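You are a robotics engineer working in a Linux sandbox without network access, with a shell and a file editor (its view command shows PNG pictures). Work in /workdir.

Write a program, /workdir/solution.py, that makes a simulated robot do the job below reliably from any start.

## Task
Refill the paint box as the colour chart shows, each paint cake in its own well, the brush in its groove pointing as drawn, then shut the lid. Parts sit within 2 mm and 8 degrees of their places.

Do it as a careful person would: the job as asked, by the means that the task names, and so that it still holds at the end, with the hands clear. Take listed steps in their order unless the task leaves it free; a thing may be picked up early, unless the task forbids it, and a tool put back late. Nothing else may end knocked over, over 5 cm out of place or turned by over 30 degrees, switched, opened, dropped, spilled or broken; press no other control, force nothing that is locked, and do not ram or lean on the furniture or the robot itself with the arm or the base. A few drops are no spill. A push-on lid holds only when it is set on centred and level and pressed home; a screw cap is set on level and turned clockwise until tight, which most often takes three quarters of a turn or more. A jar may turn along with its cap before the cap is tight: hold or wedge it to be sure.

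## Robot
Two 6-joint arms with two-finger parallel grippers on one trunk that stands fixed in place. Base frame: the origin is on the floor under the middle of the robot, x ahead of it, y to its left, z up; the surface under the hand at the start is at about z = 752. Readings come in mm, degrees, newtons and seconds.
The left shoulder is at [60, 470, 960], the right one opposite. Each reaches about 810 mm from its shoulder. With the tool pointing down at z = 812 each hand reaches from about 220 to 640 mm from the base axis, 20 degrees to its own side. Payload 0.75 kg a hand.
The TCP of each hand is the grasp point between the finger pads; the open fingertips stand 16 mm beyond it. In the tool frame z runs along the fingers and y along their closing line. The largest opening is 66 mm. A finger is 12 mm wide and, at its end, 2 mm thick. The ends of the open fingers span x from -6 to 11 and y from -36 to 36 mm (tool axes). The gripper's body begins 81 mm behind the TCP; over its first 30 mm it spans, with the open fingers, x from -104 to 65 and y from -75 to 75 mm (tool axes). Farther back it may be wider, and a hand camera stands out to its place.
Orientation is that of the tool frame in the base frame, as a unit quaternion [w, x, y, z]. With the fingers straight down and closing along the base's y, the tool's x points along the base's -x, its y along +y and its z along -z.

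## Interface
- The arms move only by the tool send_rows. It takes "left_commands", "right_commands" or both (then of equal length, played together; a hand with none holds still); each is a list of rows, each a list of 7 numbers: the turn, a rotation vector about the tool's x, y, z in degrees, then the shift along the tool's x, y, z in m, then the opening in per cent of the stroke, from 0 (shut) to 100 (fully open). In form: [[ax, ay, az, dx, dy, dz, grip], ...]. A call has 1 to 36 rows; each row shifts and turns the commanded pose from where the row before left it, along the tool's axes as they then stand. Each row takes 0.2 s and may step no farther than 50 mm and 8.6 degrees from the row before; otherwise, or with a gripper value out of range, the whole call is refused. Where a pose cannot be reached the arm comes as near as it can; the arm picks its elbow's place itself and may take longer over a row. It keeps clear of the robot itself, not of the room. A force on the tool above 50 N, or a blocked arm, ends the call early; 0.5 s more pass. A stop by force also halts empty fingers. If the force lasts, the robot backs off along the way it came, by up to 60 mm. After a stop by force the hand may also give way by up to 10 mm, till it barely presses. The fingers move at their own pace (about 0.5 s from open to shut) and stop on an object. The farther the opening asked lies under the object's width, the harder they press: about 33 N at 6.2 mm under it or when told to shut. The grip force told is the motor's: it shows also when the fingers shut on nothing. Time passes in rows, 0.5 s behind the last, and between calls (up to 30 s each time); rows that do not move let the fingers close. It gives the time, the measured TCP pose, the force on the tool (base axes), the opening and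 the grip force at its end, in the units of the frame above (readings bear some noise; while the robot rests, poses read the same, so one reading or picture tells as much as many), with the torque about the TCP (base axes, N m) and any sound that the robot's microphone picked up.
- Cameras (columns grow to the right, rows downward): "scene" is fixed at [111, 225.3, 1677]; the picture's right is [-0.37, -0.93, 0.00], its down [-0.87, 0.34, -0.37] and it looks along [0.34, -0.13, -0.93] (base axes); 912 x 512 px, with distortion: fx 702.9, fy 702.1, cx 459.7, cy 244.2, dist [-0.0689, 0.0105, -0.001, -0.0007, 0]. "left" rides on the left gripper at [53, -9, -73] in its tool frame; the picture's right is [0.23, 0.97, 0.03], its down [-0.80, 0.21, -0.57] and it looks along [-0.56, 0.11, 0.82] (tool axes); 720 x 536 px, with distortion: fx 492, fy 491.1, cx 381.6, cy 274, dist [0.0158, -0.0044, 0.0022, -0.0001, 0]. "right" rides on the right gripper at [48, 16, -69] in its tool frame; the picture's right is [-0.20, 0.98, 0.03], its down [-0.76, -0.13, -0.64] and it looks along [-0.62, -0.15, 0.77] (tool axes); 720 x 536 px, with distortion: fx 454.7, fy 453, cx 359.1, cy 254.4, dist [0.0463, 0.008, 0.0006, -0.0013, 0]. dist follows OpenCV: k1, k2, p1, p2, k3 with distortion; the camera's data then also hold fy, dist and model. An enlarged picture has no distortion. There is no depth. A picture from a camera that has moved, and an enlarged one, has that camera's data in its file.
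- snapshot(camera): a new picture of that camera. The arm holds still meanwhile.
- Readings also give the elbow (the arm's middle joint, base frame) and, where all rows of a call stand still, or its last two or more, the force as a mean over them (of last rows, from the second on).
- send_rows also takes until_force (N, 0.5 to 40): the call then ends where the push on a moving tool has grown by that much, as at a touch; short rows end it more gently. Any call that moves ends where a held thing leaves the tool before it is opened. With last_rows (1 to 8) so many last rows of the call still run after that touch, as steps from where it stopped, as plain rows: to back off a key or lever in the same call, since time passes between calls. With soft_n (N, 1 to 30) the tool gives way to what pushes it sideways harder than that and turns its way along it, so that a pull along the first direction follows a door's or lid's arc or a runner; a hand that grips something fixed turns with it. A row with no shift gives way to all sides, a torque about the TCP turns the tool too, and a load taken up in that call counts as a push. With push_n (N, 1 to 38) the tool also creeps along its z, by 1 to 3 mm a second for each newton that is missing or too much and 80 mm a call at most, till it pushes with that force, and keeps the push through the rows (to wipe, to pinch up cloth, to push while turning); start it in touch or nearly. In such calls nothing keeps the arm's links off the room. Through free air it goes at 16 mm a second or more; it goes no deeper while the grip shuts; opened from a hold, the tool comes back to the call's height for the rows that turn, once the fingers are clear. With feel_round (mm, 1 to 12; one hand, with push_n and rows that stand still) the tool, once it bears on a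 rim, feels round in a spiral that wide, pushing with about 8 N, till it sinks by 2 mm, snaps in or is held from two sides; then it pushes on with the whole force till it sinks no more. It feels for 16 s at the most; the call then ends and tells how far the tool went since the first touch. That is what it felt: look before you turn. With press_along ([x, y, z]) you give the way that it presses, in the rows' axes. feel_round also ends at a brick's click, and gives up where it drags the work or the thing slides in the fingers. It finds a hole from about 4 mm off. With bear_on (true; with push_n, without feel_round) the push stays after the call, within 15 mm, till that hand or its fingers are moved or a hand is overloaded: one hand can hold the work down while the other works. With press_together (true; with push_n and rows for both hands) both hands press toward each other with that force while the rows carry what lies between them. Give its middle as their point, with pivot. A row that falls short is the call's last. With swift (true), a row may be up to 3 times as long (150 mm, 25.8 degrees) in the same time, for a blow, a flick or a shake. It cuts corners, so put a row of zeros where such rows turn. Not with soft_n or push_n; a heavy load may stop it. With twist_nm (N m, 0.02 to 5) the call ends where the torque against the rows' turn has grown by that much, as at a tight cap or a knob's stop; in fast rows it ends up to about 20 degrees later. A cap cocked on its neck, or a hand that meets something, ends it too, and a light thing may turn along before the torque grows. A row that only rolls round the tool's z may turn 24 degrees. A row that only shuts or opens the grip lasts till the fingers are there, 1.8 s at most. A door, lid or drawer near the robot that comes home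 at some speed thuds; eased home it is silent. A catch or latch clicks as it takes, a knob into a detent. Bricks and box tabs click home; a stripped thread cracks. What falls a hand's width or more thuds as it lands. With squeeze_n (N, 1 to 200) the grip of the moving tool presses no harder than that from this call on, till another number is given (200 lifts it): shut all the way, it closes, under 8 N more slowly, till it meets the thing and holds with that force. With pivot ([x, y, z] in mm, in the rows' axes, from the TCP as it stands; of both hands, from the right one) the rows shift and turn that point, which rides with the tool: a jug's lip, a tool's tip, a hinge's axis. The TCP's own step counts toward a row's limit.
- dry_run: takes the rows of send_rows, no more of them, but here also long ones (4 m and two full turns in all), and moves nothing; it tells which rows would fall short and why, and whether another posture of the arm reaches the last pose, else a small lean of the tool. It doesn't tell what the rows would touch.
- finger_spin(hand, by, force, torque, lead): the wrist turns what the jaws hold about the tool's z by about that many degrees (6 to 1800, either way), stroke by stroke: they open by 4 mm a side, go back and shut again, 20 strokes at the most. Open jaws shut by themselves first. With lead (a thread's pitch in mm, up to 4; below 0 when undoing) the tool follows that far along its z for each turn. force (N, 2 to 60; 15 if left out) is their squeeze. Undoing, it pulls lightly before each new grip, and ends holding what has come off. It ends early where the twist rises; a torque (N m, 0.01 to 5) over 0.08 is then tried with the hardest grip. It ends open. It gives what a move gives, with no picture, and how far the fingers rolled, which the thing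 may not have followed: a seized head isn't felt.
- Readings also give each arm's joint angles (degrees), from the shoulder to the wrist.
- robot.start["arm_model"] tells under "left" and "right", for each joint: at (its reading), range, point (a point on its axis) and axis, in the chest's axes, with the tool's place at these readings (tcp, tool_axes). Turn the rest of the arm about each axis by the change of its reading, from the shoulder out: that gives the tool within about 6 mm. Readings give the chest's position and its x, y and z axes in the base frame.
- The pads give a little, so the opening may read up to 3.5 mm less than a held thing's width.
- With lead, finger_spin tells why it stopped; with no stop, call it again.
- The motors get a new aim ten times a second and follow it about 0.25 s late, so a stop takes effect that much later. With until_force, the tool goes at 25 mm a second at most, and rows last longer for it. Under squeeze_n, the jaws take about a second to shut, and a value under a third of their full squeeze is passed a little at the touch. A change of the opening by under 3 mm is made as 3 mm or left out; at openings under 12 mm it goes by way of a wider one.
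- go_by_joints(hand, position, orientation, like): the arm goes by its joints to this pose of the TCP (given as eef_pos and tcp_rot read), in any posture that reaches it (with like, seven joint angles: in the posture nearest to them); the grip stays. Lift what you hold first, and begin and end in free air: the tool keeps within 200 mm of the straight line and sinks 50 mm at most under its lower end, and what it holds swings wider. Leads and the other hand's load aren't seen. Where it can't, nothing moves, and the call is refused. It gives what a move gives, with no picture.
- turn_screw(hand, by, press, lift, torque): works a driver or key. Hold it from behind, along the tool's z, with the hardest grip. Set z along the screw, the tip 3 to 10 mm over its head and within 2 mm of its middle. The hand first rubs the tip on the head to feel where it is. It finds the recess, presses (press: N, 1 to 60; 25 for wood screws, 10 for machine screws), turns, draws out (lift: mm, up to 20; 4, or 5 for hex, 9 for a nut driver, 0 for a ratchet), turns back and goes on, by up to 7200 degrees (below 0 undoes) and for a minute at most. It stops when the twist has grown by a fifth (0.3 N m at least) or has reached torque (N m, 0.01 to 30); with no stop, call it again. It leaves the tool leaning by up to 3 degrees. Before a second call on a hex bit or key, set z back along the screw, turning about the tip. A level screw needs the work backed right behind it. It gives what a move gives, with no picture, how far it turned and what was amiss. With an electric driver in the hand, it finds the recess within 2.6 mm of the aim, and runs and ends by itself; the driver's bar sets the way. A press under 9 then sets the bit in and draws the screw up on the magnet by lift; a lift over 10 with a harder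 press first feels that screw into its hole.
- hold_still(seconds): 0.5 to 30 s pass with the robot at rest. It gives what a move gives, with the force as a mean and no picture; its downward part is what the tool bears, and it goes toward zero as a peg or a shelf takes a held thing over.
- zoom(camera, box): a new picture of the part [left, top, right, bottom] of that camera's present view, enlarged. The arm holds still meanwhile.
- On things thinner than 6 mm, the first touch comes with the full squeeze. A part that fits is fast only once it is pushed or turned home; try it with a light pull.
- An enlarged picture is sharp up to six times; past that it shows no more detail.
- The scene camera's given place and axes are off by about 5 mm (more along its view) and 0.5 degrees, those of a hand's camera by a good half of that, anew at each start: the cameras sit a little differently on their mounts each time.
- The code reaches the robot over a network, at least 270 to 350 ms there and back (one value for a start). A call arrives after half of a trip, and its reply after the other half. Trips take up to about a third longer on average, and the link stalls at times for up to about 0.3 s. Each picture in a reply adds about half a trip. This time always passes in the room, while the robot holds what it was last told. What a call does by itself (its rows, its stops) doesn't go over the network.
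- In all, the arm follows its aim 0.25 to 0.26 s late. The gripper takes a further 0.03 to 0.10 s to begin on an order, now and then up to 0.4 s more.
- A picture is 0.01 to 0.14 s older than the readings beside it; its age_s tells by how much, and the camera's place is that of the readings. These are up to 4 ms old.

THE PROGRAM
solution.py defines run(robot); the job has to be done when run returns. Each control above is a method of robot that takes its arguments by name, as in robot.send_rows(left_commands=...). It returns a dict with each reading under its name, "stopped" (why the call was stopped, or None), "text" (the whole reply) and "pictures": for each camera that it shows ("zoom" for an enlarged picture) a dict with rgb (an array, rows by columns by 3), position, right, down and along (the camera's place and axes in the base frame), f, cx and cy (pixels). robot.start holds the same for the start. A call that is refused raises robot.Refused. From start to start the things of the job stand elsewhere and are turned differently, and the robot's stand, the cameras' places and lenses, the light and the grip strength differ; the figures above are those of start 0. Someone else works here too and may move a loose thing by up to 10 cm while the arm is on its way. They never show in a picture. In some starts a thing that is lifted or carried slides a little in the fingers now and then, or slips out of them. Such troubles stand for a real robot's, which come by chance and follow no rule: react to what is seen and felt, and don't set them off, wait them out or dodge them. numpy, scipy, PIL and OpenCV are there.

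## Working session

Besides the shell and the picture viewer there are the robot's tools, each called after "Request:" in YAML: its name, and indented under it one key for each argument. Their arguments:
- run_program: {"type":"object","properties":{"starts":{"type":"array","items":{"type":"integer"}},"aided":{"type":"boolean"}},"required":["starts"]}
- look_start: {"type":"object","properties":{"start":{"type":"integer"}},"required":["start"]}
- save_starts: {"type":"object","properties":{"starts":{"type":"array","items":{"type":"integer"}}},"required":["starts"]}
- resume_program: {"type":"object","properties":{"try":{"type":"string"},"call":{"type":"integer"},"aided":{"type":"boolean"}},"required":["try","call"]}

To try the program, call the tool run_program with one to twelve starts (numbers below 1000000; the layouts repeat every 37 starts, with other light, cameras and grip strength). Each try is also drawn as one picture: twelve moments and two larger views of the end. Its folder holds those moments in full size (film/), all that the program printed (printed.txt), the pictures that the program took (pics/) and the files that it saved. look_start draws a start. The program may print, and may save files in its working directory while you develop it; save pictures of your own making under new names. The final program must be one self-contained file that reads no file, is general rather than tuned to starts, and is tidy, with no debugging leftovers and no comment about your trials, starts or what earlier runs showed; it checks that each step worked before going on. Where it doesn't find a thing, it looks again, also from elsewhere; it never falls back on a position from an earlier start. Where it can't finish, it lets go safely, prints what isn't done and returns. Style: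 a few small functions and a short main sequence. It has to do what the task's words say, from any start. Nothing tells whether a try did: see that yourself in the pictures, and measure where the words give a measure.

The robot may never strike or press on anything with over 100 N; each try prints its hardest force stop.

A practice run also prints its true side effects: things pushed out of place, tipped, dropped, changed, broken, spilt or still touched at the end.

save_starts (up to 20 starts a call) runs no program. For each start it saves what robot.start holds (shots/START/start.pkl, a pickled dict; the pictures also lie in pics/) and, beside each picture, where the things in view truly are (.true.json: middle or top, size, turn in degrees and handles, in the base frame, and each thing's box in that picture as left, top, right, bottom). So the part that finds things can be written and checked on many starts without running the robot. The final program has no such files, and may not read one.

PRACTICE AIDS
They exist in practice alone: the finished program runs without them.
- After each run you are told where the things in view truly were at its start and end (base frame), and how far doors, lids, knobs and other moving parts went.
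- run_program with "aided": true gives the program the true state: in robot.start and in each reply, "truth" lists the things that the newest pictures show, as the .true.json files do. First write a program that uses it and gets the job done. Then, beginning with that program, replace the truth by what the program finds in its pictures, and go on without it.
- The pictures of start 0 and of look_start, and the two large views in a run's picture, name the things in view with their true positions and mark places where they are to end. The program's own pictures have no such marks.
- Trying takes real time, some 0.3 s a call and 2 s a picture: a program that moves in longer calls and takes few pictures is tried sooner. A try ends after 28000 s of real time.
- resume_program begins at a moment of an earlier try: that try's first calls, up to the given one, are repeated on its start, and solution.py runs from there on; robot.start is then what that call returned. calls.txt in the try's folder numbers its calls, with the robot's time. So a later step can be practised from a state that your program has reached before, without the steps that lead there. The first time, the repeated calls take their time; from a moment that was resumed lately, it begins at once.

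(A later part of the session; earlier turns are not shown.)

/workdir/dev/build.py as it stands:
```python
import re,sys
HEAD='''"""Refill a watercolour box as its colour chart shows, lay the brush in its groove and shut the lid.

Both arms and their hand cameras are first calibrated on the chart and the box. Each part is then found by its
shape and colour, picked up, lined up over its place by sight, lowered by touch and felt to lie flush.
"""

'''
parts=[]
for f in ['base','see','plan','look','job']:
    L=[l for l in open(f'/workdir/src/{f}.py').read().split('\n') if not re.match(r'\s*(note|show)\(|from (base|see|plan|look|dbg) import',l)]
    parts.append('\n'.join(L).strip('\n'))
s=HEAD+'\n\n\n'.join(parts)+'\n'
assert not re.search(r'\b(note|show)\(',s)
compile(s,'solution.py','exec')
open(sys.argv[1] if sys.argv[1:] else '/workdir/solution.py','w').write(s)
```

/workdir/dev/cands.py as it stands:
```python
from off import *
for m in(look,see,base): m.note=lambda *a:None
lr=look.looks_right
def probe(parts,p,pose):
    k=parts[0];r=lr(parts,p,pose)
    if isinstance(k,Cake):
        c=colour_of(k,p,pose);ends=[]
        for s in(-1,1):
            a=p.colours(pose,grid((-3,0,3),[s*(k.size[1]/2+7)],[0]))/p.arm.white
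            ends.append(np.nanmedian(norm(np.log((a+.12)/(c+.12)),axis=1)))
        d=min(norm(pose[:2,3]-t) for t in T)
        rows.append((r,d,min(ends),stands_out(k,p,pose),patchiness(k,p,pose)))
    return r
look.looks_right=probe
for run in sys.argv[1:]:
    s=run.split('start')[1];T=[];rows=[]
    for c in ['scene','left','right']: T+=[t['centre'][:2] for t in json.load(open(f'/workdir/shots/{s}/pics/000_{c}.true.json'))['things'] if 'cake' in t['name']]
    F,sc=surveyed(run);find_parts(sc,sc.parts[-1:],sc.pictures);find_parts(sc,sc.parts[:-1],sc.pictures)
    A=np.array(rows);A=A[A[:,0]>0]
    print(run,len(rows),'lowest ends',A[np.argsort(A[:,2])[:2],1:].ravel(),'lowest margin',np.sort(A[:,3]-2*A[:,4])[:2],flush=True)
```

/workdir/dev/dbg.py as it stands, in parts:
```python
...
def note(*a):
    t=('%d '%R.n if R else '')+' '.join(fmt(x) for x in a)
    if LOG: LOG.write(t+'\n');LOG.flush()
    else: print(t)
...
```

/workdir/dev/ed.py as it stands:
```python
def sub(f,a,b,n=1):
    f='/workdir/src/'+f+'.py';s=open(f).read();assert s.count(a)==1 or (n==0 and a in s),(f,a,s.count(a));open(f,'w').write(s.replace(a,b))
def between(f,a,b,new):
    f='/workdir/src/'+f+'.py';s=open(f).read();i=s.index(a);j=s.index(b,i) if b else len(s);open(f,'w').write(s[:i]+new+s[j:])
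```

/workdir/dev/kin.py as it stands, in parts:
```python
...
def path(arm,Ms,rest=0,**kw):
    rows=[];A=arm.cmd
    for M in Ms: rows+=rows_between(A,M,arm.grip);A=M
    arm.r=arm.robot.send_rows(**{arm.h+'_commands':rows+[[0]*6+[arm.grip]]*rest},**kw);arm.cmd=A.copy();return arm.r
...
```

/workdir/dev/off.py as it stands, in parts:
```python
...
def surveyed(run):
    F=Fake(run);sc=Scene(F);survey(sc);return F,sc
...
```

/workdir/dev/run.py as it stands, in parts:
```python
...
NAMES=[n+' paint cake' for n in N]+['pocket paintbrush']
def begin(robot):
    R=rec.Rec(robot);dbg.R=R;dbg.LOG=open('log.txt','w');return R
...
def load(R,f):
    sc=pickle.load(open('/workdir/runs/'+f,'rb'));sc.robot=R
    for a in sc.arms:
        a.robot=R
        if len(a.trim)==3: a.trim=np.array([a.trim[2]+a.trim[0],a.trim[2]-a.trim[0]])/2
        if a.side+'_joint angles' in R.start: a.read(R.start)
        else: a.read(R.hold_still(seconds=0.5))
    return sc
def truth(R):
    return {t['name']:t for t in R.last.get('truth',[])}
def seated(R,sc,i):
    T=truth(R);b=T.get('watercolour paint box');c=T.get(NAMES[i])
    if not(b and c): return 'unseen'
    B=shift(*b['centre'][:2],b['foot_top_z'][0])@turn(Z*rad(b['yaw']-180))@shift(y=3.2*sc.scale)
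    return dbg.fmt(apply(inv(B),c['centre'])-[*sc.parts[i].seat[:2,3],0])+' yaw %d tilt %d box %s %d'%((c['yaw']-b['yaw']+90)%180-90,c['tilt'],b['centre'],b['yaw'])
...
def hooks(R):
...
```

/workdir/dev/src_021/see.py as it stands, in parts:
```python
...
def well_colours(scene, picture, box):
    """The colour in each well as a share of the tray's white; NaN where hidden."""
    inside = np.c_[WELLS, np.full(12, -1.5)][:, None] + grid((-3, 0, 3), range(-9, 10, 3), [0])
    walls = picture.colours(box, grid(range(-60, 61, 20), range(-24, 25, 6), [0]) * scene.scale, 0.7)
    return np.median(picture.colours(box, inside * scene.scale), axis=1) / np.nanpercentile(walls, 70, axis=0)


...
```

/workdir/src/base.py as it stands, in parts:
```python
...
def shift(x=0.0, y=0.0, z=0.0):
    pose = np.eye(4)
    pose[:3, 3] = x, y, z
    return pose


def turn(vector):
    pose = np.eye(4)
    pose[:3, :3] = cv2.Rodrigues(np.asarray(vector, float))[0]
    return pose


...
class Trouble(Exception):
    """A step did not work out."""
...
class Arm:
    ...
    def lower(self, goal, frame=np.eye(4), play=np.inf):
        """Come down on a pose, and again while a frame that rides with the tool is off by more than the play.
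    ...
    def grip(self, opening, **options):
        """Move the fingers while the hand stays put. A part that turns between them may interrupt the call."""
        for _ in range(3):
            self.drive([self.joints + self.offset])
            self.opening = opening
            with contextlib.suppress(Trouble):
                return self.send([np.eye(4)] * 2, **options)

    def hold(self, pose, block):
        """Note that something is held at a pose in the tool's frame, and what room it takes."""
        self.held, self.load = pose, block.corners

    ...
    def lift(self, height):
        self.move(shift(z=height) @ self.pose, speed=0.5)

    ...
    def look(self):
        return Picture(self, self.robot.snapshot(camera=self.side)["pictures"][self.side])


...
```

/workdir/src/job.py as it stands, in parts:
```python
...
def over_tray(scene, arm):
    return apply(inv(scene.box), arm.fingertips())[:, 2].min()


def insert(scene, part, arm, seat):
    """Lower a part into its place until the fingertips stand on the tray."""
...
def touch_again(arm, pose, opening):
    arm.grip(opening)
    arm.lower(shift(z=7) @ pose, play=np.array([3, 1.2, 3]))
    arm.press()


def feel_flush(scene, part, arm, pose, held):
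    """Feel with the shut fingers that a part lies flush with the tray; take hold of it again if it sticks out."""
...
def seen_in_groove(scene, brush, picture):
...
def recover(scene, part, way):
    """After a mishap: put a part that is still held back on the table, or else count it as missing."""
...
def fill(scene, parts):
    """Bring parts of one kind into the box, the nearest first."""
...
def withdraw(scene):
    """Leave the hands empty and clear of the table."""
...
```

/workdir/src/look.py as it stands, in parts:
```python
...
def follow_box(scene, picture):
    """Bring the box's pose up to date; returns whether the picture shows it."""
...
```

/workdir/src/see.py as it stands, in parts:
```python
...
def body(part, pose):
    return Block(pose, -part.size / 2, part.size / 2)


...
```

View /workdir/v.png

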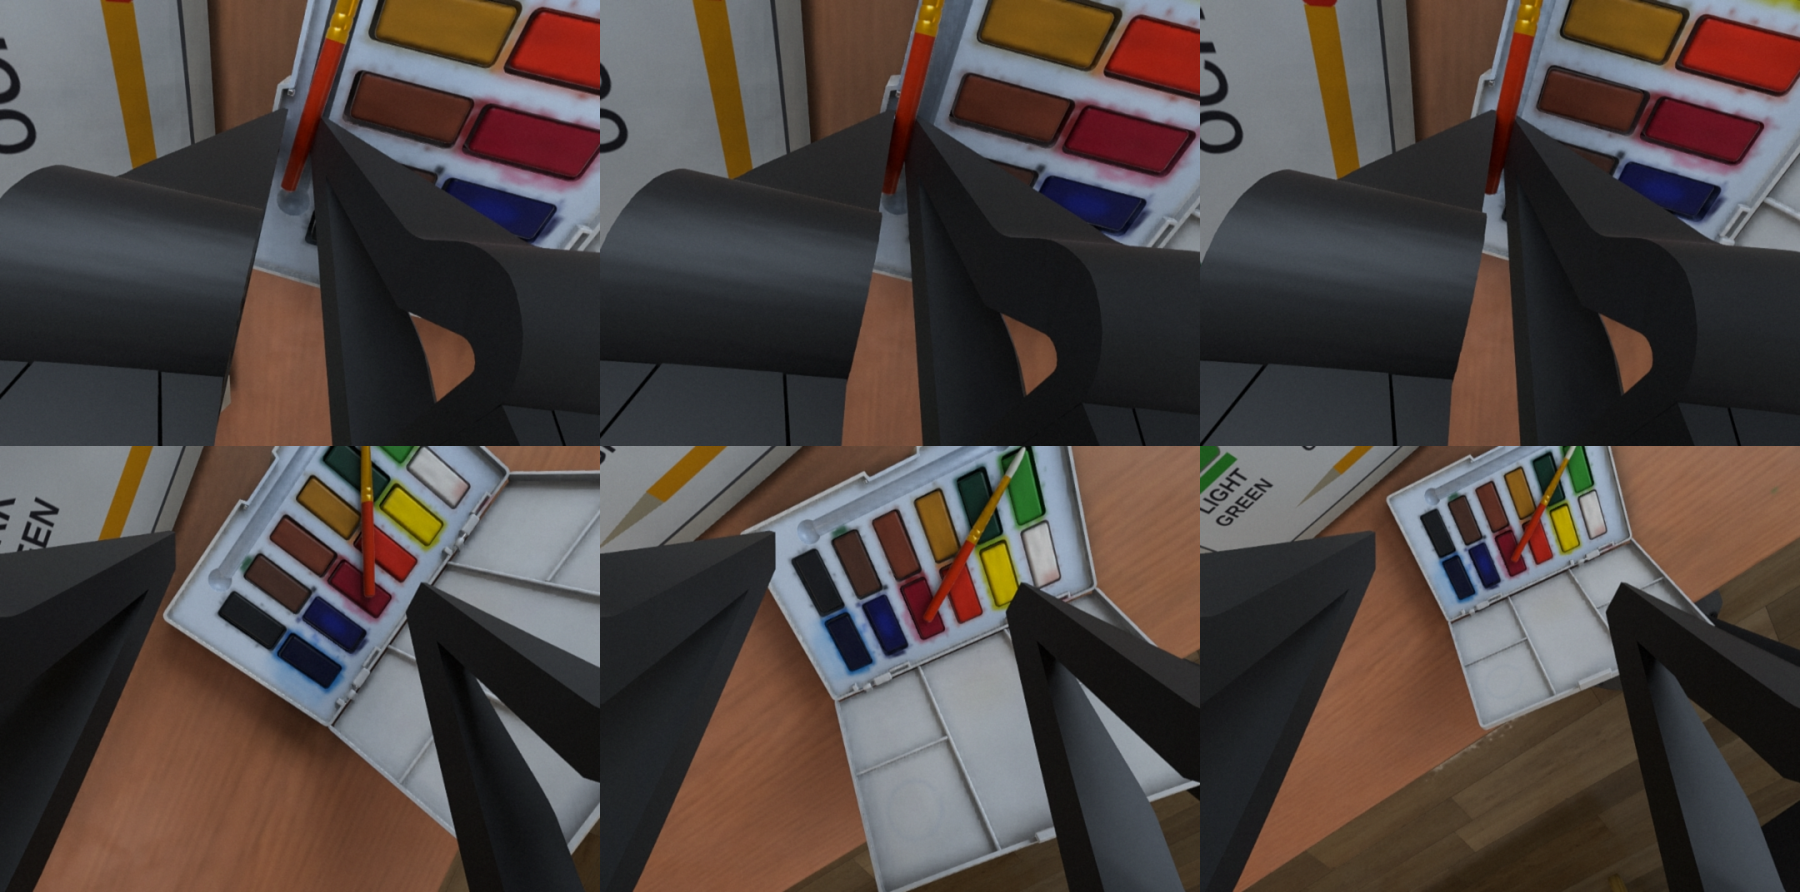

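```bash
cd /workdir; python - <<'E'
import sys;sys.path.insert(0,'dev')
from ed import *
between('job','def feel_flush(','def seen_in_groove(','''def feel_flush(scene, part, arm, pose, held):
    """Feel with the shut fingers that a part lies flush with the tray; take hold of it again if it sticks out."""
    touch_again(arm, pose, 0)
    height = over_tray(scene, arm)
    note("  FLUSH", height, arm.width, (arm.pose - pose)[:3, 3])
    if abs(height) > 2.0 and arm.width < 2:
        arm.lift(14)
        touch_again(arm, pose, part.size[:2].min() + 8)
        arm.grip(0)
        note("  pinched", arm.width)
    if arm.width > 2 or height < -4:
        arm.hold(held, body(part, held))
        raise Trouble(f"{part.name} did not sink into its place")


def free_fingers(scene, arm, pose):
    """A picture from the lifted hand. If the fingers have wedged in the groove and lifted the box, they first set it down."""
    box, picture = scene.box, arm.look()
    if follow_box(scene, picture) and (scene.box - box)[2, 3] < 3:
        return picture
    note("  WEDGED", (scene.box - box)[:3, 3], arm.width)
    scene.box = box
    arm.lower(shift(z=3) @ pose, play=np.array([3, 3, 0.8]))
    arm.grip(arm.opening - 3.1)
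    arm.lift(14)
    return arm.look()


''')
E
```

```text
(no output)
```

Request:
resume_program:
  try: "070_start491"
  call: 929
  aided: true

```text
start 491: the program ran to its end; ended at 1887 s after 37 calls; force stops 0; side effects: none; picture: runs/074_start491/film.png
truly, at the start (base frame, mm): watercolour paint box middle [539.0, 110.0, 757.0], turned -114.0 degrees; light green paint cake middle [492.0, -142.0, 752.0], turned 54.0 degrees; white paint cake middle [377.0, -154.0, 752.0], turned 12.0 degrees; dark green paint cake middle [431.0, -56.0, 752.0], turned 174.0 degrees; yellow paint cake middle [495.0, -99.0, 752.0], turned 24.0 degrees; ochre paint cake middle [517.0, -207.0, 752.0], turned -59.0 degrees; scarlet paint cake middle [471.0, -41.0, 752.0], turned 152.0 degrees; light brown paint cake middle [360.0, -207.0, 752.0], turned 174.0 degrees; crimson paint cake middle [469.0, -218.0, 752.0], turned -107.0 degrees; dark brown paint cake middle [447.0, -114.0, 752.0], turned 88.0 degrees; bright blue paint cake middle [518.0, -44.0, 752.0], turned 104.0 degrees; black paint cake middle [415.0, -213.0, 752.0], turned 45.0 degrees; dark blue paint cake middle [516.0, -281.0, 752.0], turned -86.0 degrees; pocket paintbrush middle [537.0, 235.0, 751.0], turned 147.0 degrees; paint box lid middle [472.0, 139.0, 803.0], turned to 122.0 degrees (shut 0.0, open 122.0); colour chart middle [694.0, 30.0, 884.0], turned -103.0 degrees
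truly, at the end (base frame, mm): watercolour paint box middle [549.0, 102.0, 757.0], turned -115.0 degrees; sponge middle [593.0, -448.0, 767.0]; rinsing bowl middle [597.0, -602.0, 778.0], turned -62.0 degrees
truly, parts that move: paint box lid turns from 0 (shut) to 122 (open) degrees: 122 at the start, -0 to 122 on the way, -0 at the end
[-0.14 1.66 14.00] yaw -1 tilt 45 box [548.0, 104.0, 757.0] -115
```

```bash
cd /workdir; cat $(ls -d runs/*start491 | tail -1)/log.txt | head -14
cat > dev/drv_topple.py <<'E'
import sys;sys.path[:0]=['/workdir/src','/workdir/dev']
from run import *
def run(robot):
    R=begin(robot);sc=load(R,'070_start497/surveyed.pkl');arm=sc.arms[1];sc.busy=arm;hooks(R)
    for a in sc.arms: a.aim=None
    for i in (0,1,4,6,11): c=sc.parts[i];c.done=True;sc.well_colours[i]=.9*c.colour
    for i,(x,y,a) in {7:(439,-256,59),8:(382,-257,85),2:(431,-205,-22),9:(321,-149,-62),3:(387,-184,131),5:(484,-225,18)}.items():
        sc.parts[i].pose=shift(x,y,sc.table+3.7)@turn(Z*rad(a))
    for c in sc.parts: c.looks=c.colour
    sc.box=shift(4,7)@sc.box;arm.opening=0;p=sc.parts[10];follow_box(sc,arm.look())
    held=inv(arm.pose)@sc.box@shift(z=-3.4)@p.seat;arm.hold(held,body(p,held))
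    recover(sc,p,Way(0,arm,None,None,0,0,(arm,p.grips[1],0)));print(truth(R).get(NAMES[10]))
    fill(sc,[p]);print(seated(R,sc,10));withdraw(sc)
E
cp dev/drv_topple.py solution.py
```

```text
5   box [2.46 1.95 -8.33 0.21 0.00 1.90] 0.04 0.36 0.10
5   BOX SEARCH [-16.90 1.27 13.70 0.14 -0.06 -2.64] 0.29 0.01 0.27
5   WEDGED [0.00 0.00 0.00] 8.70
6    settle [-0.15 1.08 1.81 -0.07 0.08 0.24]
7    settle [-0.41 2.07 0.41 -0.51 -0.11 0.08]
11   box [1.70 3.33 -0.09 0.20 -0.05 -2.28] 0.36 0.01 0.03
11   GROOVE [0.44 -0.46 0.07 0.00 0.00 0.15] 0.35
14   box [0.16 0.12 -0.21 0.07 -0.02 -0.11] 0.91 0.01 0.04
16   box [-0.65 -0.57 0.45 -0.32 -0.07 0.11] 0.66 0.01 0.04
16 BRUSHSEEN [-1.31 -36.56 -2.17] [-1.50 -38.15 -1.76]
18   box [-0.46 0.38 -0.31 -0.22 -0.00 -0.06] 0.92 0.05 0.03
18 ROOM None
18 SWEEP 0.82
20   box [0.93 -0.34 0.09 -0.02 0.13 0.01] 0.45 0.01 0.02
```

Request:
resume_program:
  try: "070_start497"
  call: 332
  aided: true

```text
start 497: the program ran to its end; ended at 830 s after 86 calls; force stops 0; side effects: none; picture: runs/075_start497/film.png
truly, at the start (base frame, mm): watercolour paint box middle [432.0, 39.0, 767.0], turned -178.0 degrees; light green paint cake middle [374.0, -145.0, 761.0], turned 133.0 degrees; white paint cake middle [384.0, -71.0, 761.0], turned -116.0 degrees; dark green paint cake middle [439.0, -256.0, 761.0], turned 59.0 degrees; yellow paint cake middle [347.0, -103.0, 761.0], turned -121.0 degrees; ochre paint cake middle [382.0, -257.0, 761.0], turned 85.0 degrees; scarlet paint cake middle [431.0, -205.0, 761.0], turned -22.0 degrees; light brown paint cake middle [321.0, -149.0, 761.0], turned -62.0 degrees; crimson paint cake middle [387.0, -184.0, 761.0], turned 131.0 degrees; dark brown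 paint cake middle [428.0, -163.0, 761.0], turned 106.0 degrees; bright blue paint cake middle [451.0, -51.0, 761.0], turned 40.0 degrees; black paint cake middle [437.0, -90.0, 761.0], turned 83.0 degrees; dark blue paint cake middle [484.0, -225.0, 761.0], turned 18.0 degrees; pocket paintbrush middle [480.0, 246.0, 760.0], turned 155.0 degrees; paint box lid middle [429.0, 115.0, 814.0], turned to 122.0 degrees (shut 0.0, open 122.0); sponge middle [605.0, -361.0, 775.0]
truly, at the end (base frame, mm): watercolour paint box middle [436.0, 47.0, 767.0], turned -177.0 degrees; light green paint cake middle [385.0, 33.0, 769.0], turned -178.0 degrees; white paint cake middle [384.0, 65.0, 769.0], turned 3.0 degrees; dark green paint cake middle [439.0, -256.0, 761.0], turned 59.0 degrees; yellow paint cake middle [405.0, 66.0, 769.0], turned -178.0 degrees; ochre paint cake middle [382.0, -257.0, 761.0], turned 85.0 degrees; scarlet paint cake middle [431.0, -205.0, 761.0], turned -22.0 degrees; light brown paint cake middle [321.0, -149.0, 761.0], turned -62.0 degrees; crimson paint cake middle [387.0, -184.0, 761.0], turned 131.0 degrees; dark brown paint cake middle [468.0, 37.0, 769.0], turned -177.0 degrees; bright blue paint cake middle [467.0, 68.0, 769.0], turned -177.0 degrees; black paint cake middle [489.0, 38.0, 769.0], turned -177.0 degrees; dark blue paint cake middle [484.0, -225.0, 761.0], turned 18.0 degrees; pocket paintbrush middle [480.0, 246.0, 760.0], turned 155.0 degrees; rinsing bowl middle [560.0, -572.0, 789.0], turned -94.0 degrees; sponge middle [605.0, -361.0, 775.0]
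truly, parts that move: paint box lid turns from 0 (shut) to 122 (open) degrees: 122 at the start, 122 to 122 on the way, 122 at the end
{'name': 'dark brown paint cake', 'centre': [325.0, -192.0, 761.0], 'size': [12.0, 29.0, 8.0], 'yaw': 102.0, 'tilt': 0, 'foot_top_z': [758.0, 765.0]}
[0.58 1.40 11.00] yaw 0 tilt 0 box [436.0, 47.0, 767.0] -177
```

```bash
cd /workdir && cp -r src dev/src_076 && python dev/build.py && cp solution.py dev/solution_076.py && wc -l solution.py && python -c "import solution" && cd dev && (timeout 280 python cands.py 070_start{495,491,488} > c1.txt 2>&1 & timeout 280 python cands.py 070_start{499,492,498} >c2.txt 2>&1; wait); cat c1.txt c2.txt
```

```text
1785 solution.py
070_start495 13 lowest ends [6.07 0.24 0.39 0.04 6.85 0.34 0.29 0.04] lowest margin [0.20 0.32]
070_start491 12 lowest ends [2.40 0.49 0.66 0.05 1.81 0.54 0.51 0.03] lowest margin [0.45 0.57]
070_start488 12 lowest ends [6.31 0.36 0.54 0.04 6.73 0.41 0.81 0.03] lowest margin [0.46 0.50]
070_start499 13 lowest ends [7.81 0.74 0.68 0.04 7.23 0.75 0.84 0.03] lowest margin [0.10 0.52]
070_start492 12 lowest ends [5.41 0.36 0.29 0.05 3.50 0.42 0.38 0.05] lowest margin [0.19 0.27]
070_start498 12 lowest ends [1.52 0.26 0.33 0.04 0.94 0.34 0.51 0.03] lowest margin [0.24 0.45]
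```

Request:
run_program:
  starts: [500,501,502,503,504,505,506,507,508,509,510,511]

```text
start 500: the simulator could not run this start; take another

start 501: the simulator could not run this start; take another

start 502: the simulator could not run this start; take another

start 503: the simulator could not run this start; take another

start 504: the simulator could not run this start; take another

start 505: the simulator could not run this start; take another

start 506: the simulator could not run this start; take another

start 507: the simulator could not run this start; take another

start 508: the simulator could not run this start; take another

start 509: the simulator could not run this start; take another

start 510: the simulator could not run this start; take another

start 511: the simulator could not run this start; take another
```

Request:
save_starts:
  starts: [500,501,502,503,504,505,506,507,508,509,510,511]

```text
shots/500: start.pkl, pics/000_scene.true.json, pics/000_right.true.json, pics/000_left.true.json
shots/501: start.pkl, pics/000_scene.true.json, pics/000_right.true.json, pics/000_left.true.json
shots/502: start.pkl, pics/000_scene.true.json, pics/000_right.true.json, pics/000_left.true.json
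shots/503: start.pkl, pics/000_scene.true.json, pics/000_right.true.json, pics/000_left.true.json
shots/504: start.pkl, pics/000_scene.true.json, pics/000_right.true.json, pics/000_left.true.json
shots/505: start.pkl, pics/000_scene.true.json, pics/000_right.true.json, pics/000_left.true.json
shots/506: start.pkl, pics/000_scene.true.json, pics/000_right.true.json, pics/000_left.true.json
shots/507: start.pkl, pics/000_scene.true.json, pics/000_right.true.json, pics/000_left.true.json
shots/508: start.pkl, pics/000_scene.true.json, pics/000_right.true.json, pics/000_left.true.json
shots/509: start.pkl, pics/000_scene.true.json, pics/000_right.true.json, pics/000_left.true.json
shots/510: start.pkl, pics/000_scene.true.json, pics/000_right.true.json, pics/000_left.true.json
shots/511: start.pkl, pics/000_scene.true.json, pics/000_right.true.json, pics/000_left.true.json
```

```bash
cd /workdir; ls -d runs/07[5-9]* runs/08* 2>/dev/null; ls -la runs/076* 2>/dev/null | head -20; df -h . /tmp | tail -2; free -m; ps aux --sort=-%mem | head -6 | cut -c1-160; ls -la | head -40; cmp solution.py dev/solution_076.py && echo same
```

```text
runs/075_start497
runs/076_start500
runs/076_start501
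runs/076_start502
runs/076_start503
runs/076_start504
runs/076_start505
runs/076_start506
runs/076_start507
runs/076_start508
runs/076_start509
runs/076_start510
runs/076_start511
runs/076_start500:
total 120
drwxr-xr-x   4 agent agent  4096 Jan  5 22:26 .
drwxr-xr-x 244 agent agent 12288 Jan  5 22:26 ..
drwxr-xr-x   2 agent agent 12288 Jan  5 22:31 .link
drwxr-xr-x   2 agent agent  4096 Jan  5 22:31 pics
-rw-r--r--   1 agent agent     0 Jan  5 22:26 printed.txt
-rw-r--r--   1 agent agent 88172 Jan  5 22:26 solution.py

runs/076_start501:
total 120
drwxr-xr-x   4 agent agent  4096 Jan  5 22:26 .
drwxr-xr-x 244 agent agent 12288 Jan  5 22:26 ..
drwxr-xr-x   2 agent agent 12288 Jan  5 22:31 .link
drwxr-xr-x   2 agent agent  4096 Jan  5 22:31 pics
-rw-r--r--   1 agent agent     0 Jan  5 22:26 printed.txt
-rw-r--r--   1 agent agent 88172 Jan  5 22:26 solution.py

runs/076_start502:
total 120
/dev/vda        252G  6.0G   76G   8% /
/dev/vda        252G  6.0G   76G   8% /
               total        used        free      shared  buff/cache   available
Mem:            3983         364        3626          13         232        3619
Swap:              0           0           0
USER       PID %CPU %MEM    VSZ   RSS TTY      STAT START   TIME COMMAND
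root         1  0.7  0.3  65060 13236 ?        S<Ll 20:19   1:03 /process_api --firecracker-init --addr 0.0.0.0:2024 --max-ws-buffer-size 32768 --block-local-co
agent     2735  0.0  0.1   5764  4752 ?        Ss   20:22   0:00 bash /dev/fd/3
agent     4706  0.0  0.1   7112  4236 ?        R    22:37   0:00 ps aux --sort=-%mem
agent     4708  0.0  0.0   7696  3364 ?        S    22:37   0:00 cut -c1-160
total 7932
drwxr-xr-x   9 agent agent    4096 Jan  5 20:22 .
drwxr-xr-x  22 root  root     4096 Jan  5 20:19 ..
-rw-r--r--   1 agent agent   42240 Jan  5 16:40 al0.npy
-rw-r--r--   1 agent agent   48736 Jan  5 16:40 al1.npy
-rw-r--r--   1 agent agent  389265 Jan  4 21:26 ba0.pkl
-rw-r--r--   1 agent agent  220051 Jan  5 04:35 colours.pkl
drwxr-xr-x  17 agent agent    4096 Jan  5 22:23 dev
-rw-r--r--   1 agent agent     588 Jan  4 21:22 mont.py
-rw-r--r--   1 agent agent  638949 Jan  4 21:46 obs.pkl
drwxr-xr-x   2 agent agent    4096 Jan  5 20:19 pics
drwxr-xr-x 244 agent agent   12288 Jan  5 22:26 runs
-rw-r--r--   1 agent agent   13288 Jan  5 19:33 s0.npy
-rw-r--r--   1 agent agent   14208 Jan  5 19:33 s1.npy
-rw-r--r--   1 agent agent  501248 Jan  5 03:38 settles.npy
drwxr-xr-x 123 agent agent    4096 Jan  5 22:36 shots
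-rw-r--r--   1 agent agent   88172 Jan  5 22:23 solution.py
drwxr-xr-x   3 agent agent    4096 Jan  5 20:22 src
drwxr-xr-x   3 agent agent    4096 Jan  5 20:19 start0
-rw-r--r--   1 agent agent    8048 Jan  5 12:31 stuck464.pkl
-rw-r--r--   1 agent agent     424 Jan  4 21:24 t1.py
-rw-r--r--   1 agent agent    1903 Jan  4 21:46 t10.py
-rw-r--r--   1 agent agent    2139 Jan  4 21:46 t11.py
-rw-r--r--   1 agent agent    2219 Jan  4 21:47 t11b.py
-rw-r--r--   1 agent agent     897 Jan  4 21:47 t12.py
-rw-r--r--   1 agent agent     853 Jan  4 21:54 t13.py
-rw-r--r--   1 agent agent    1407 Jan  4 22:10 t14.py
-rw-r--r--   1 agent agent     944 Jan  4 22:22 t15.py
-rw-r--r--   1 agent agent    1630 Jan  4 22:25 t16.py
-rw-r--r--   1 agent agent     546 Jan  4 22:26 t17.py
-rw-r--r--   1 agent agent     644 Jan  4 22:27 t18.py
-rw-r--r--   1 agent agent    1051 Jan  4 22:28 t19.py
-rw-r--r--   1 agent agent     495 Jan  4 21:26 t2.py
-rw-r--r--   1 agent agent     636 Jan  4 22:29 t20.py
-rw-r--r--   1 agent agent    1659 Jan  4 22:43 t21.py
-rw-r--r--   1 agent agent     345 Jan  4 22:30 t22.py
-rw-r--r--   1 agent agent     897 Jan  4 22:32 t23.py
-rw-r--r--   1 agent agent     995 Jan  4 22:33 t24.py
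-rw-r--r--   1 agent agent    1930 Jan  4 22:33 t25.py
-rw-r--r--   1 agent agent     952 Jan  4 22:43 t25b.py
same
```

Request:
run_program:
  starts: [512,513,514,515,516,517]

```text
start 512: the program ran to its end; ended at 1667 s after 826 calls; force stops 0; side effects: none; picture: runs/078_start512/film.png
truly, at the start (base frame, mm): watercolour paint box middle [458.0, 267.0, 767.0], turned 173.0 degrees; light green paint cake middle [412.0, -82.0, 762.0], turned -70.0 degrees; white paint cake middle [570.0, -109.0, 762.0], turned 179.0 degrees; dark green paint cake middle [478.0, -144.0, 762.0], turned -92.0 degrees; yellow paint cake middle [484.0, 104.0, 762.0], turned 4.0 degrees; ochre paint cake middle [490.0, -41.0, 762.0], turned 47.0 degrees; scarlet paint cake middle [407.0, 66.0, 762.0], turned 147.0 degrees; light brown paint cake middle [537.0, 49.0, 762.0], turned 98.0 degrees; crimson paint cake middle [424.0, -131.0, 762.0], turned -113.0 degrees; dark brown paint cake middle [448.0, 31.0, 762.0], turned -8.0 degrees; bright blue paint cake middle [491.0, -90.0, 762.0], turned 77.0 degrees; black paint cake middle [534.0, -95.0, 762.0], turned -151.0 degrees; dark blue paint cake middle [564.0, -45.0, 762.0], turned 123.0 degrees; paint box lid middle [468.0, 341.0, 814.0], turned to 122.0 degrees (shut 0.0, open 122.0); colour chart middle [672.0, 198.0, 893.0], turned -89.0 degrees; felt pen middle [719.0, 444.0, 765.0], turned -91.0 degrees
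truly, at the end (base frame, mm): watercolour paint box middle [458.0, 205.0, 767.0], turned 174.0 degrees; paint box lid middle [458.0, 202.0, 780.0], turned to -0.0 degrees (shut 0.0, open 122.0)
truly, parts that move: paint box lid turns from 0 (shut) to 122 (open) degrees: 122 at the start, -0 to 122 on the way, -0 at the end

start 513: the program ran to its end; ended at 1375 s after 718 calls; force stops 0; side effects: none; picture: runs/078_start513/film.png
truly, at the start (base frame, mm): watercolour paint box middle [402.0, 170.0, 769.0], turned -167.0 degrees; light green paint cake middle [460.0, -122.0, 764.0], turned 175.0 degrees; white paint cake middle [485.0, -176.0, 764.0], turned -94.0 degrees; dark green paint cake middle [406.0, -159.0, 764.0], turned -61.0 degrees; yellow paint cake middle [407.0, -110.0, 764.0], turned -156.0 degrees; ochre paint cake middle [385.0, -212.0, 764.0], turned -151.0 degrees; scarlet paint cake middle [331.0, -193.0, 764.0], turned 66.0 degrees; light brown paint cake middle [330.0, 9.0, 764.0], turned -78.0 degrees; crimson paint cake middle [300.0, -81.0, 764.0], turned 167.0 degrees; dark brown paint cake middle [349.0, -129.0, 764.0], turned -127.0 degrees; bright blue paint cake middle [422.0, -217.0, 764.0], turned 165.0 degrees; black paint cake middle [410.0, -4.0, 764.0], turned -97.0 degrees; dark blue paint cake middle [404.0, -56.0, 764.0], turned -95.0 degrees; pocket paintbrush middle [370.0, 339.0, 762.0], turned -50.0 degrees; paint box lid middle [385.0, 243.0, 816.0], turned to 122.0 degrees (shut 0.0, open 122.0); colour chart middle [583.0, 115.0, 895.0], turned -92.0 degrees
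truly, at the end (base frame, mm): watercolour paint box middle [406.0, 166.0, 769.0], turned -167.0 degrees; rinsing bowl middle [550.0, -508.0, 789.0], turned -63.0 degrees; sponge middle [567.0, -312.0, 778.0]; bauble card middle [606.0, 521.0, 761.0], turned -102.0 degrees; paint box lid middle [406.0, 164.0, 782.0], turned to -0.0 degrees (shut 0.0, open 122.0); plain gift card middle [598.0, 640.0, 761.0], turned -104.0 degrees; felt pen middle [645.0, 358.0, 767.0], turned -94.0 degrees; pencil middle [666.0, 387.0, 765.0], turned 1.0 degrees; measuring jug middle [709.0, -506.0, 832.0], turned 30.0 degrees
truly, parts that move: paint box lid turns from 0 (shut) to 122 (open) degrees: 122 at the start, -0 to 122 on the way, -0 at the end

start 514: the program ran to its end; ended at 1477 s after 734 calls; force stops 0; side effects: none; picture: runs/078_start514/film.png
truly, at the start (base frame, mm): watercolour paint box middle [369.0, 64.0, 763.0], turned -76.0 degrees; light green paint cake middle [367.0, -107.0, 757.0], turned -14.0 degrees; white paint cake middle [275.0, -49.0, 757.0], turned -70.0 degrees; dark green paint cake middle [302.0, -296.0, 757.0], turned 143.0 degrees; yellow paint cake middle [248.0, -151.0, 757.0], turned 75.0 degrees; ochre paint cake middle [269.0, -104.0, 757.0], turned -133.0 degrees; scarlet paint cake middle [365.0, -233.0, 757.0], turned 13.0 degrees; light brown paint cake middle [235.0, -238.0, 757.0], turned -70.0 degrees; crimson paint cake middle [359.0, -164.0, 757.0], turned -30.0 degrees; dark brown paint cake middle [338.0, -245.0, 757.0], turned -168.0 degrees; bright blue paint cake middle [260.0, -283.0, 757.0], turned 45.0 degrees; black paint cake middle [286.0, -201.0, 757.0], turned -64.0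 degrees; dark blue paint cake middle [405.0, -235.0, 757.0], turned 89.0 degrees; pocket paintbrush middle [383.0, 294.0, 756.0], turned 22.0 degrees; paint box lid middle [292.0, 44.0, 812.0], turned to 122.0 degrees (shut 0.0, open 122.0); colour chart middle [548.0, -8.0, 889.0], turned -103.0 degrees
truly, at the end (base frame, mm): watercolour paint box middle [370.0, 61.0, 763.0], turned -75.0 degrees; sponge middle [492.0, -477.0, 771.0]; rinsing bowl middle [462.0, -640.0, 782.0], turned -94.0 degrees; round paintbrush middle [665.0, -521.0, 849.0], turned -144.0 degrees; fine paintbrush middle [667.0, -490.0, 842.0], turned 85.0 degrees; bauble card middle [629.0, 384.0, 754.0], turned -158.0 degrees; thick wash brush middle [689.0, -505.0, 852.0], turned -26.0 degrees; measuring jug middle [634.0, -666.0, 826.0], turned 22.0 degrees; brush jar middle [671.0, -504.0, 808.0], turned -161.0 degrees; flowered water mug middle [640.0, -322.0, 806.0], turned -122.0 degrees
truly, parts that move: paint box lid turns from 0 (shut) to 122 (open) degrees: 122 at the start, -0 to 122 on the way, -0 at the end

start 515: the program ran to its end; ended at 1244 s after 654 calls; force stops 0; side effects: none; picture: runs/078_start515/film.png
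truly, at the start (base frame, mm): watercolour paint box middle [363.0, 312.0, 761.0], turned 89.0 degrees; light green paint cake middle [391.0, 100.0, 756.0], turned 55.0 degrees; white paint cake middle [379.0, 177.0, 756.0], turned -98.0 degrees; dark green paint cake middle [435.0, 189.0, 756.0], turned 19.0 degrees; yellow paint cake middle [365.0, 9.0, 756.0], turned -124.0 degrees; ochre paint cake middle [463.0, 101.0, 756.0], turned 74.0 degrees; scarlet paint cake middle [287.0, 163.0, 756.0], turned 111.0 degrees; light brown paint cake middle [402.0, -33.0, 756.0], turned 171.0 degrees; crimson paint cake middle [415.0, 40.0, 756.0], turned -161.0 degrees; dark brown paint cake middle [503.0, 71.0, 756.0], turned -52.0 degrees; bright blue paint cake middle [350.0, 142.0, 756.0], turned 94.0 degrees; black paint cake middle [358.0, -56.0, 756.0], turned -30.0 degrees; dark blue paint cake middle [305.0, 75.0, 756.0], turned -135.0 degrees; pocket paintbrush middle [253.0, 472.0, 755.0], turned 138.0 degrees; paint box lid middle [436.0, 311.0, 808.0], turned to 122.0 degrees (shut 0.0, open 122.0); colour chart middle [538.0, 339.0, 888.0], turned -80.0 degrees
truly, at the end (base frame, mm): watercolour paint box middle [370.0, 318.0, 761.0], turned 87.0 degrees; paint box lid middle [368.0, 318.0, 775.0], turned to -0.0 degrees (shut 0.0, open 122.0); colour chart middle [538.0, 339.0, 888.0], turned -80.0 degrees; bauble card middle [441.0, 718.0, 753.0], turned -64.0 degrees; pencil middle [550.0, 630.0, 758.0], turned -7.0 degrees
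truly, parts that move: paint box lid turns from 0 (shut) to 122 (open) degrees: 122 at the start, -0 to 122 on the way, -0 at the end
Trying again: paint cake 9 is not where it was

start 516: the program ran to its end; ended at 1911 s after 908 calls; force stops 0; side effects: none; picture: runs/078_start516/film.png
truly, at the start (base frame, mm): watercolour paint box middle [389.0, 74.0, 759.0], turned 75.0 degrees; light green paint cake middle [355.0, -278.0, 754.0], turned 59.0 degrees; white paint cake middle [315.0, -58.0, 754.0], turned 135.0 degrees; dark green paint cake middle [260.0, -230.0, 754.0], turned -116.0 degrees; yellow paint cake middle [379.0, -157.0, 754.0], turned -163.0 degrees; ochre paint cake middle [232.0, -251.0, 754.0], turned 68.0 degrees; scarlet paint cake middle [343.0, -84.0, 754.0], turned 103.0 degrees; light brown paint cake middle [316.0, -151.0, 754.0], turned -146.0 degrees; crimson paint cake middle [334.0, -210.0, 754.0], turned -66.0 degrees; dark brown paint cake middle [395.0, -74.0, 754.0], turned -132.0 degrees; bright blue paint cake middle [275.0, -101.0, 754.0], turned 52.0 degrees; black paint cake middle [279.0, -185.0, 754.0], turned -120.0 degrees; dark blue paint cake middle [297.0, -241.0, 754.0], turned -3.0 degrees; pocket paintbrush middle [448.0, 289.0, 753.0], turned -3.0 degrees; paint box lid middle [461.0, 55.0, 806.0], turned to 122.0 degrees (shut 0.0, open 122.0); colour chart middle [563.0, 6.0, 886.0], turned -103.0 degrees
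truly, at the end (base frame, mm): watercolour paint box middle [396.0, 64.0, 759.0], turned 76.0 degrees; rinsing bowl middle [480.0, -609.0, 781.0], turned -122.0 degrees; sponge middle [517.0, -433.0, 768.0]; thick wash brush middle [676.0, -467.0, 847.0], turned 83.0 degrees; fine paintbrush middle [672.0, -498.0, 839.0], turned -158.0 degrees; round paintbrush middle [699.0, -485.0, 844.0], turned -35.0 degrees; bauble card middle [645.0, 380.0, 751.0], turned -103.0 degrees
truly, parts that move: paint box lid turns from 0 (shut) to 122 (open) degrees: 122 at the start, -0 to 122 on the way, -0 at the end
Trying again: paint cake 6 is not where it was

start 517: the program ran to its end; ended at 1482 s after 778 calls; force stops 0; side effects: none; picture: runs/078_start517/film.png
truly, at the start (base frame, mm): watercolour paint box middle [384.0, 235.0, 749.0], turned 148.0 degrees; light green paint cake middle [321.0, 11.0, 744.0], turned -92.0 degrees; white paint cake middle [334.0, 49.0, 744.0], turned 1.0 degrees; dark green paint cake middle [390.0, 62.0, 744.0], turned 178.0 degrees; yellow paint cake middle [342.0, -67.0, 744.0], turned 44.0 degrees; ochre paint cake middle [385.0, -93.0, 744.0], turned -171.0 degrees; scarlet paint cake middle [445.0, -33.0, 744.0], turned -130.0 degrees; light brown paint cake middle [295.0, 50.0, 744.0], turned -162.0 degrees; crimson paint cake middle [364.0, -27.0, 744.0], turned -167.0 degrees; dark brown paint cake middle [307.0, -50.0, 744.0], turned -2.0 degrees; bright blue paint cake middle [431.0, -83.0, 744.0], turned 88.0 degrees; black paint cake middle [388.0, 23.0, 744.0], turned 105.0 degrees; dark blue paint cake middle [439.0, 42.0, 744.0], turned 153.0 degrees; pocket paintbrush middle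 [336.0, 371.0, 743.0], turned 146.0 degrees; paint box lid middle [421.0, 294.0, 793.0], turned to 122.0 degrees (shut 0.0, open 122.0); colour chart middle [579.0, 174.0, 876.0], turned -93.0 degrees
truly, at the end (base frame, mm): watercolour paint box middle [372.0, 241.0, 749.0], turned 146.0 degrees; rinsing bowl middle [521.0, -406.0, 769.0], turned -76.0 degrees; paint box lid middle [371.0, 240.0, 762.0], turned to -0.0 degrees (shut 0.0, open 122.0); sponge middle [561.0, -272.0, 758.0]; bauble card middle [609.0, 568.0, 741.0], turned -108.0 degrees; felt pen middle [645.0, 416.0, 748.0], turned -95.0 degrees; colour chart middle [579.0, 174.0, 876.0], turned -93.0 degrees
truly, parts that move: paint box lid turns from 0 (shut) to 122 (open) degrees: 122 at the start, -0 to 122 on the way, -0 at the end
Trying again: paint cake 7 is not where it was
```

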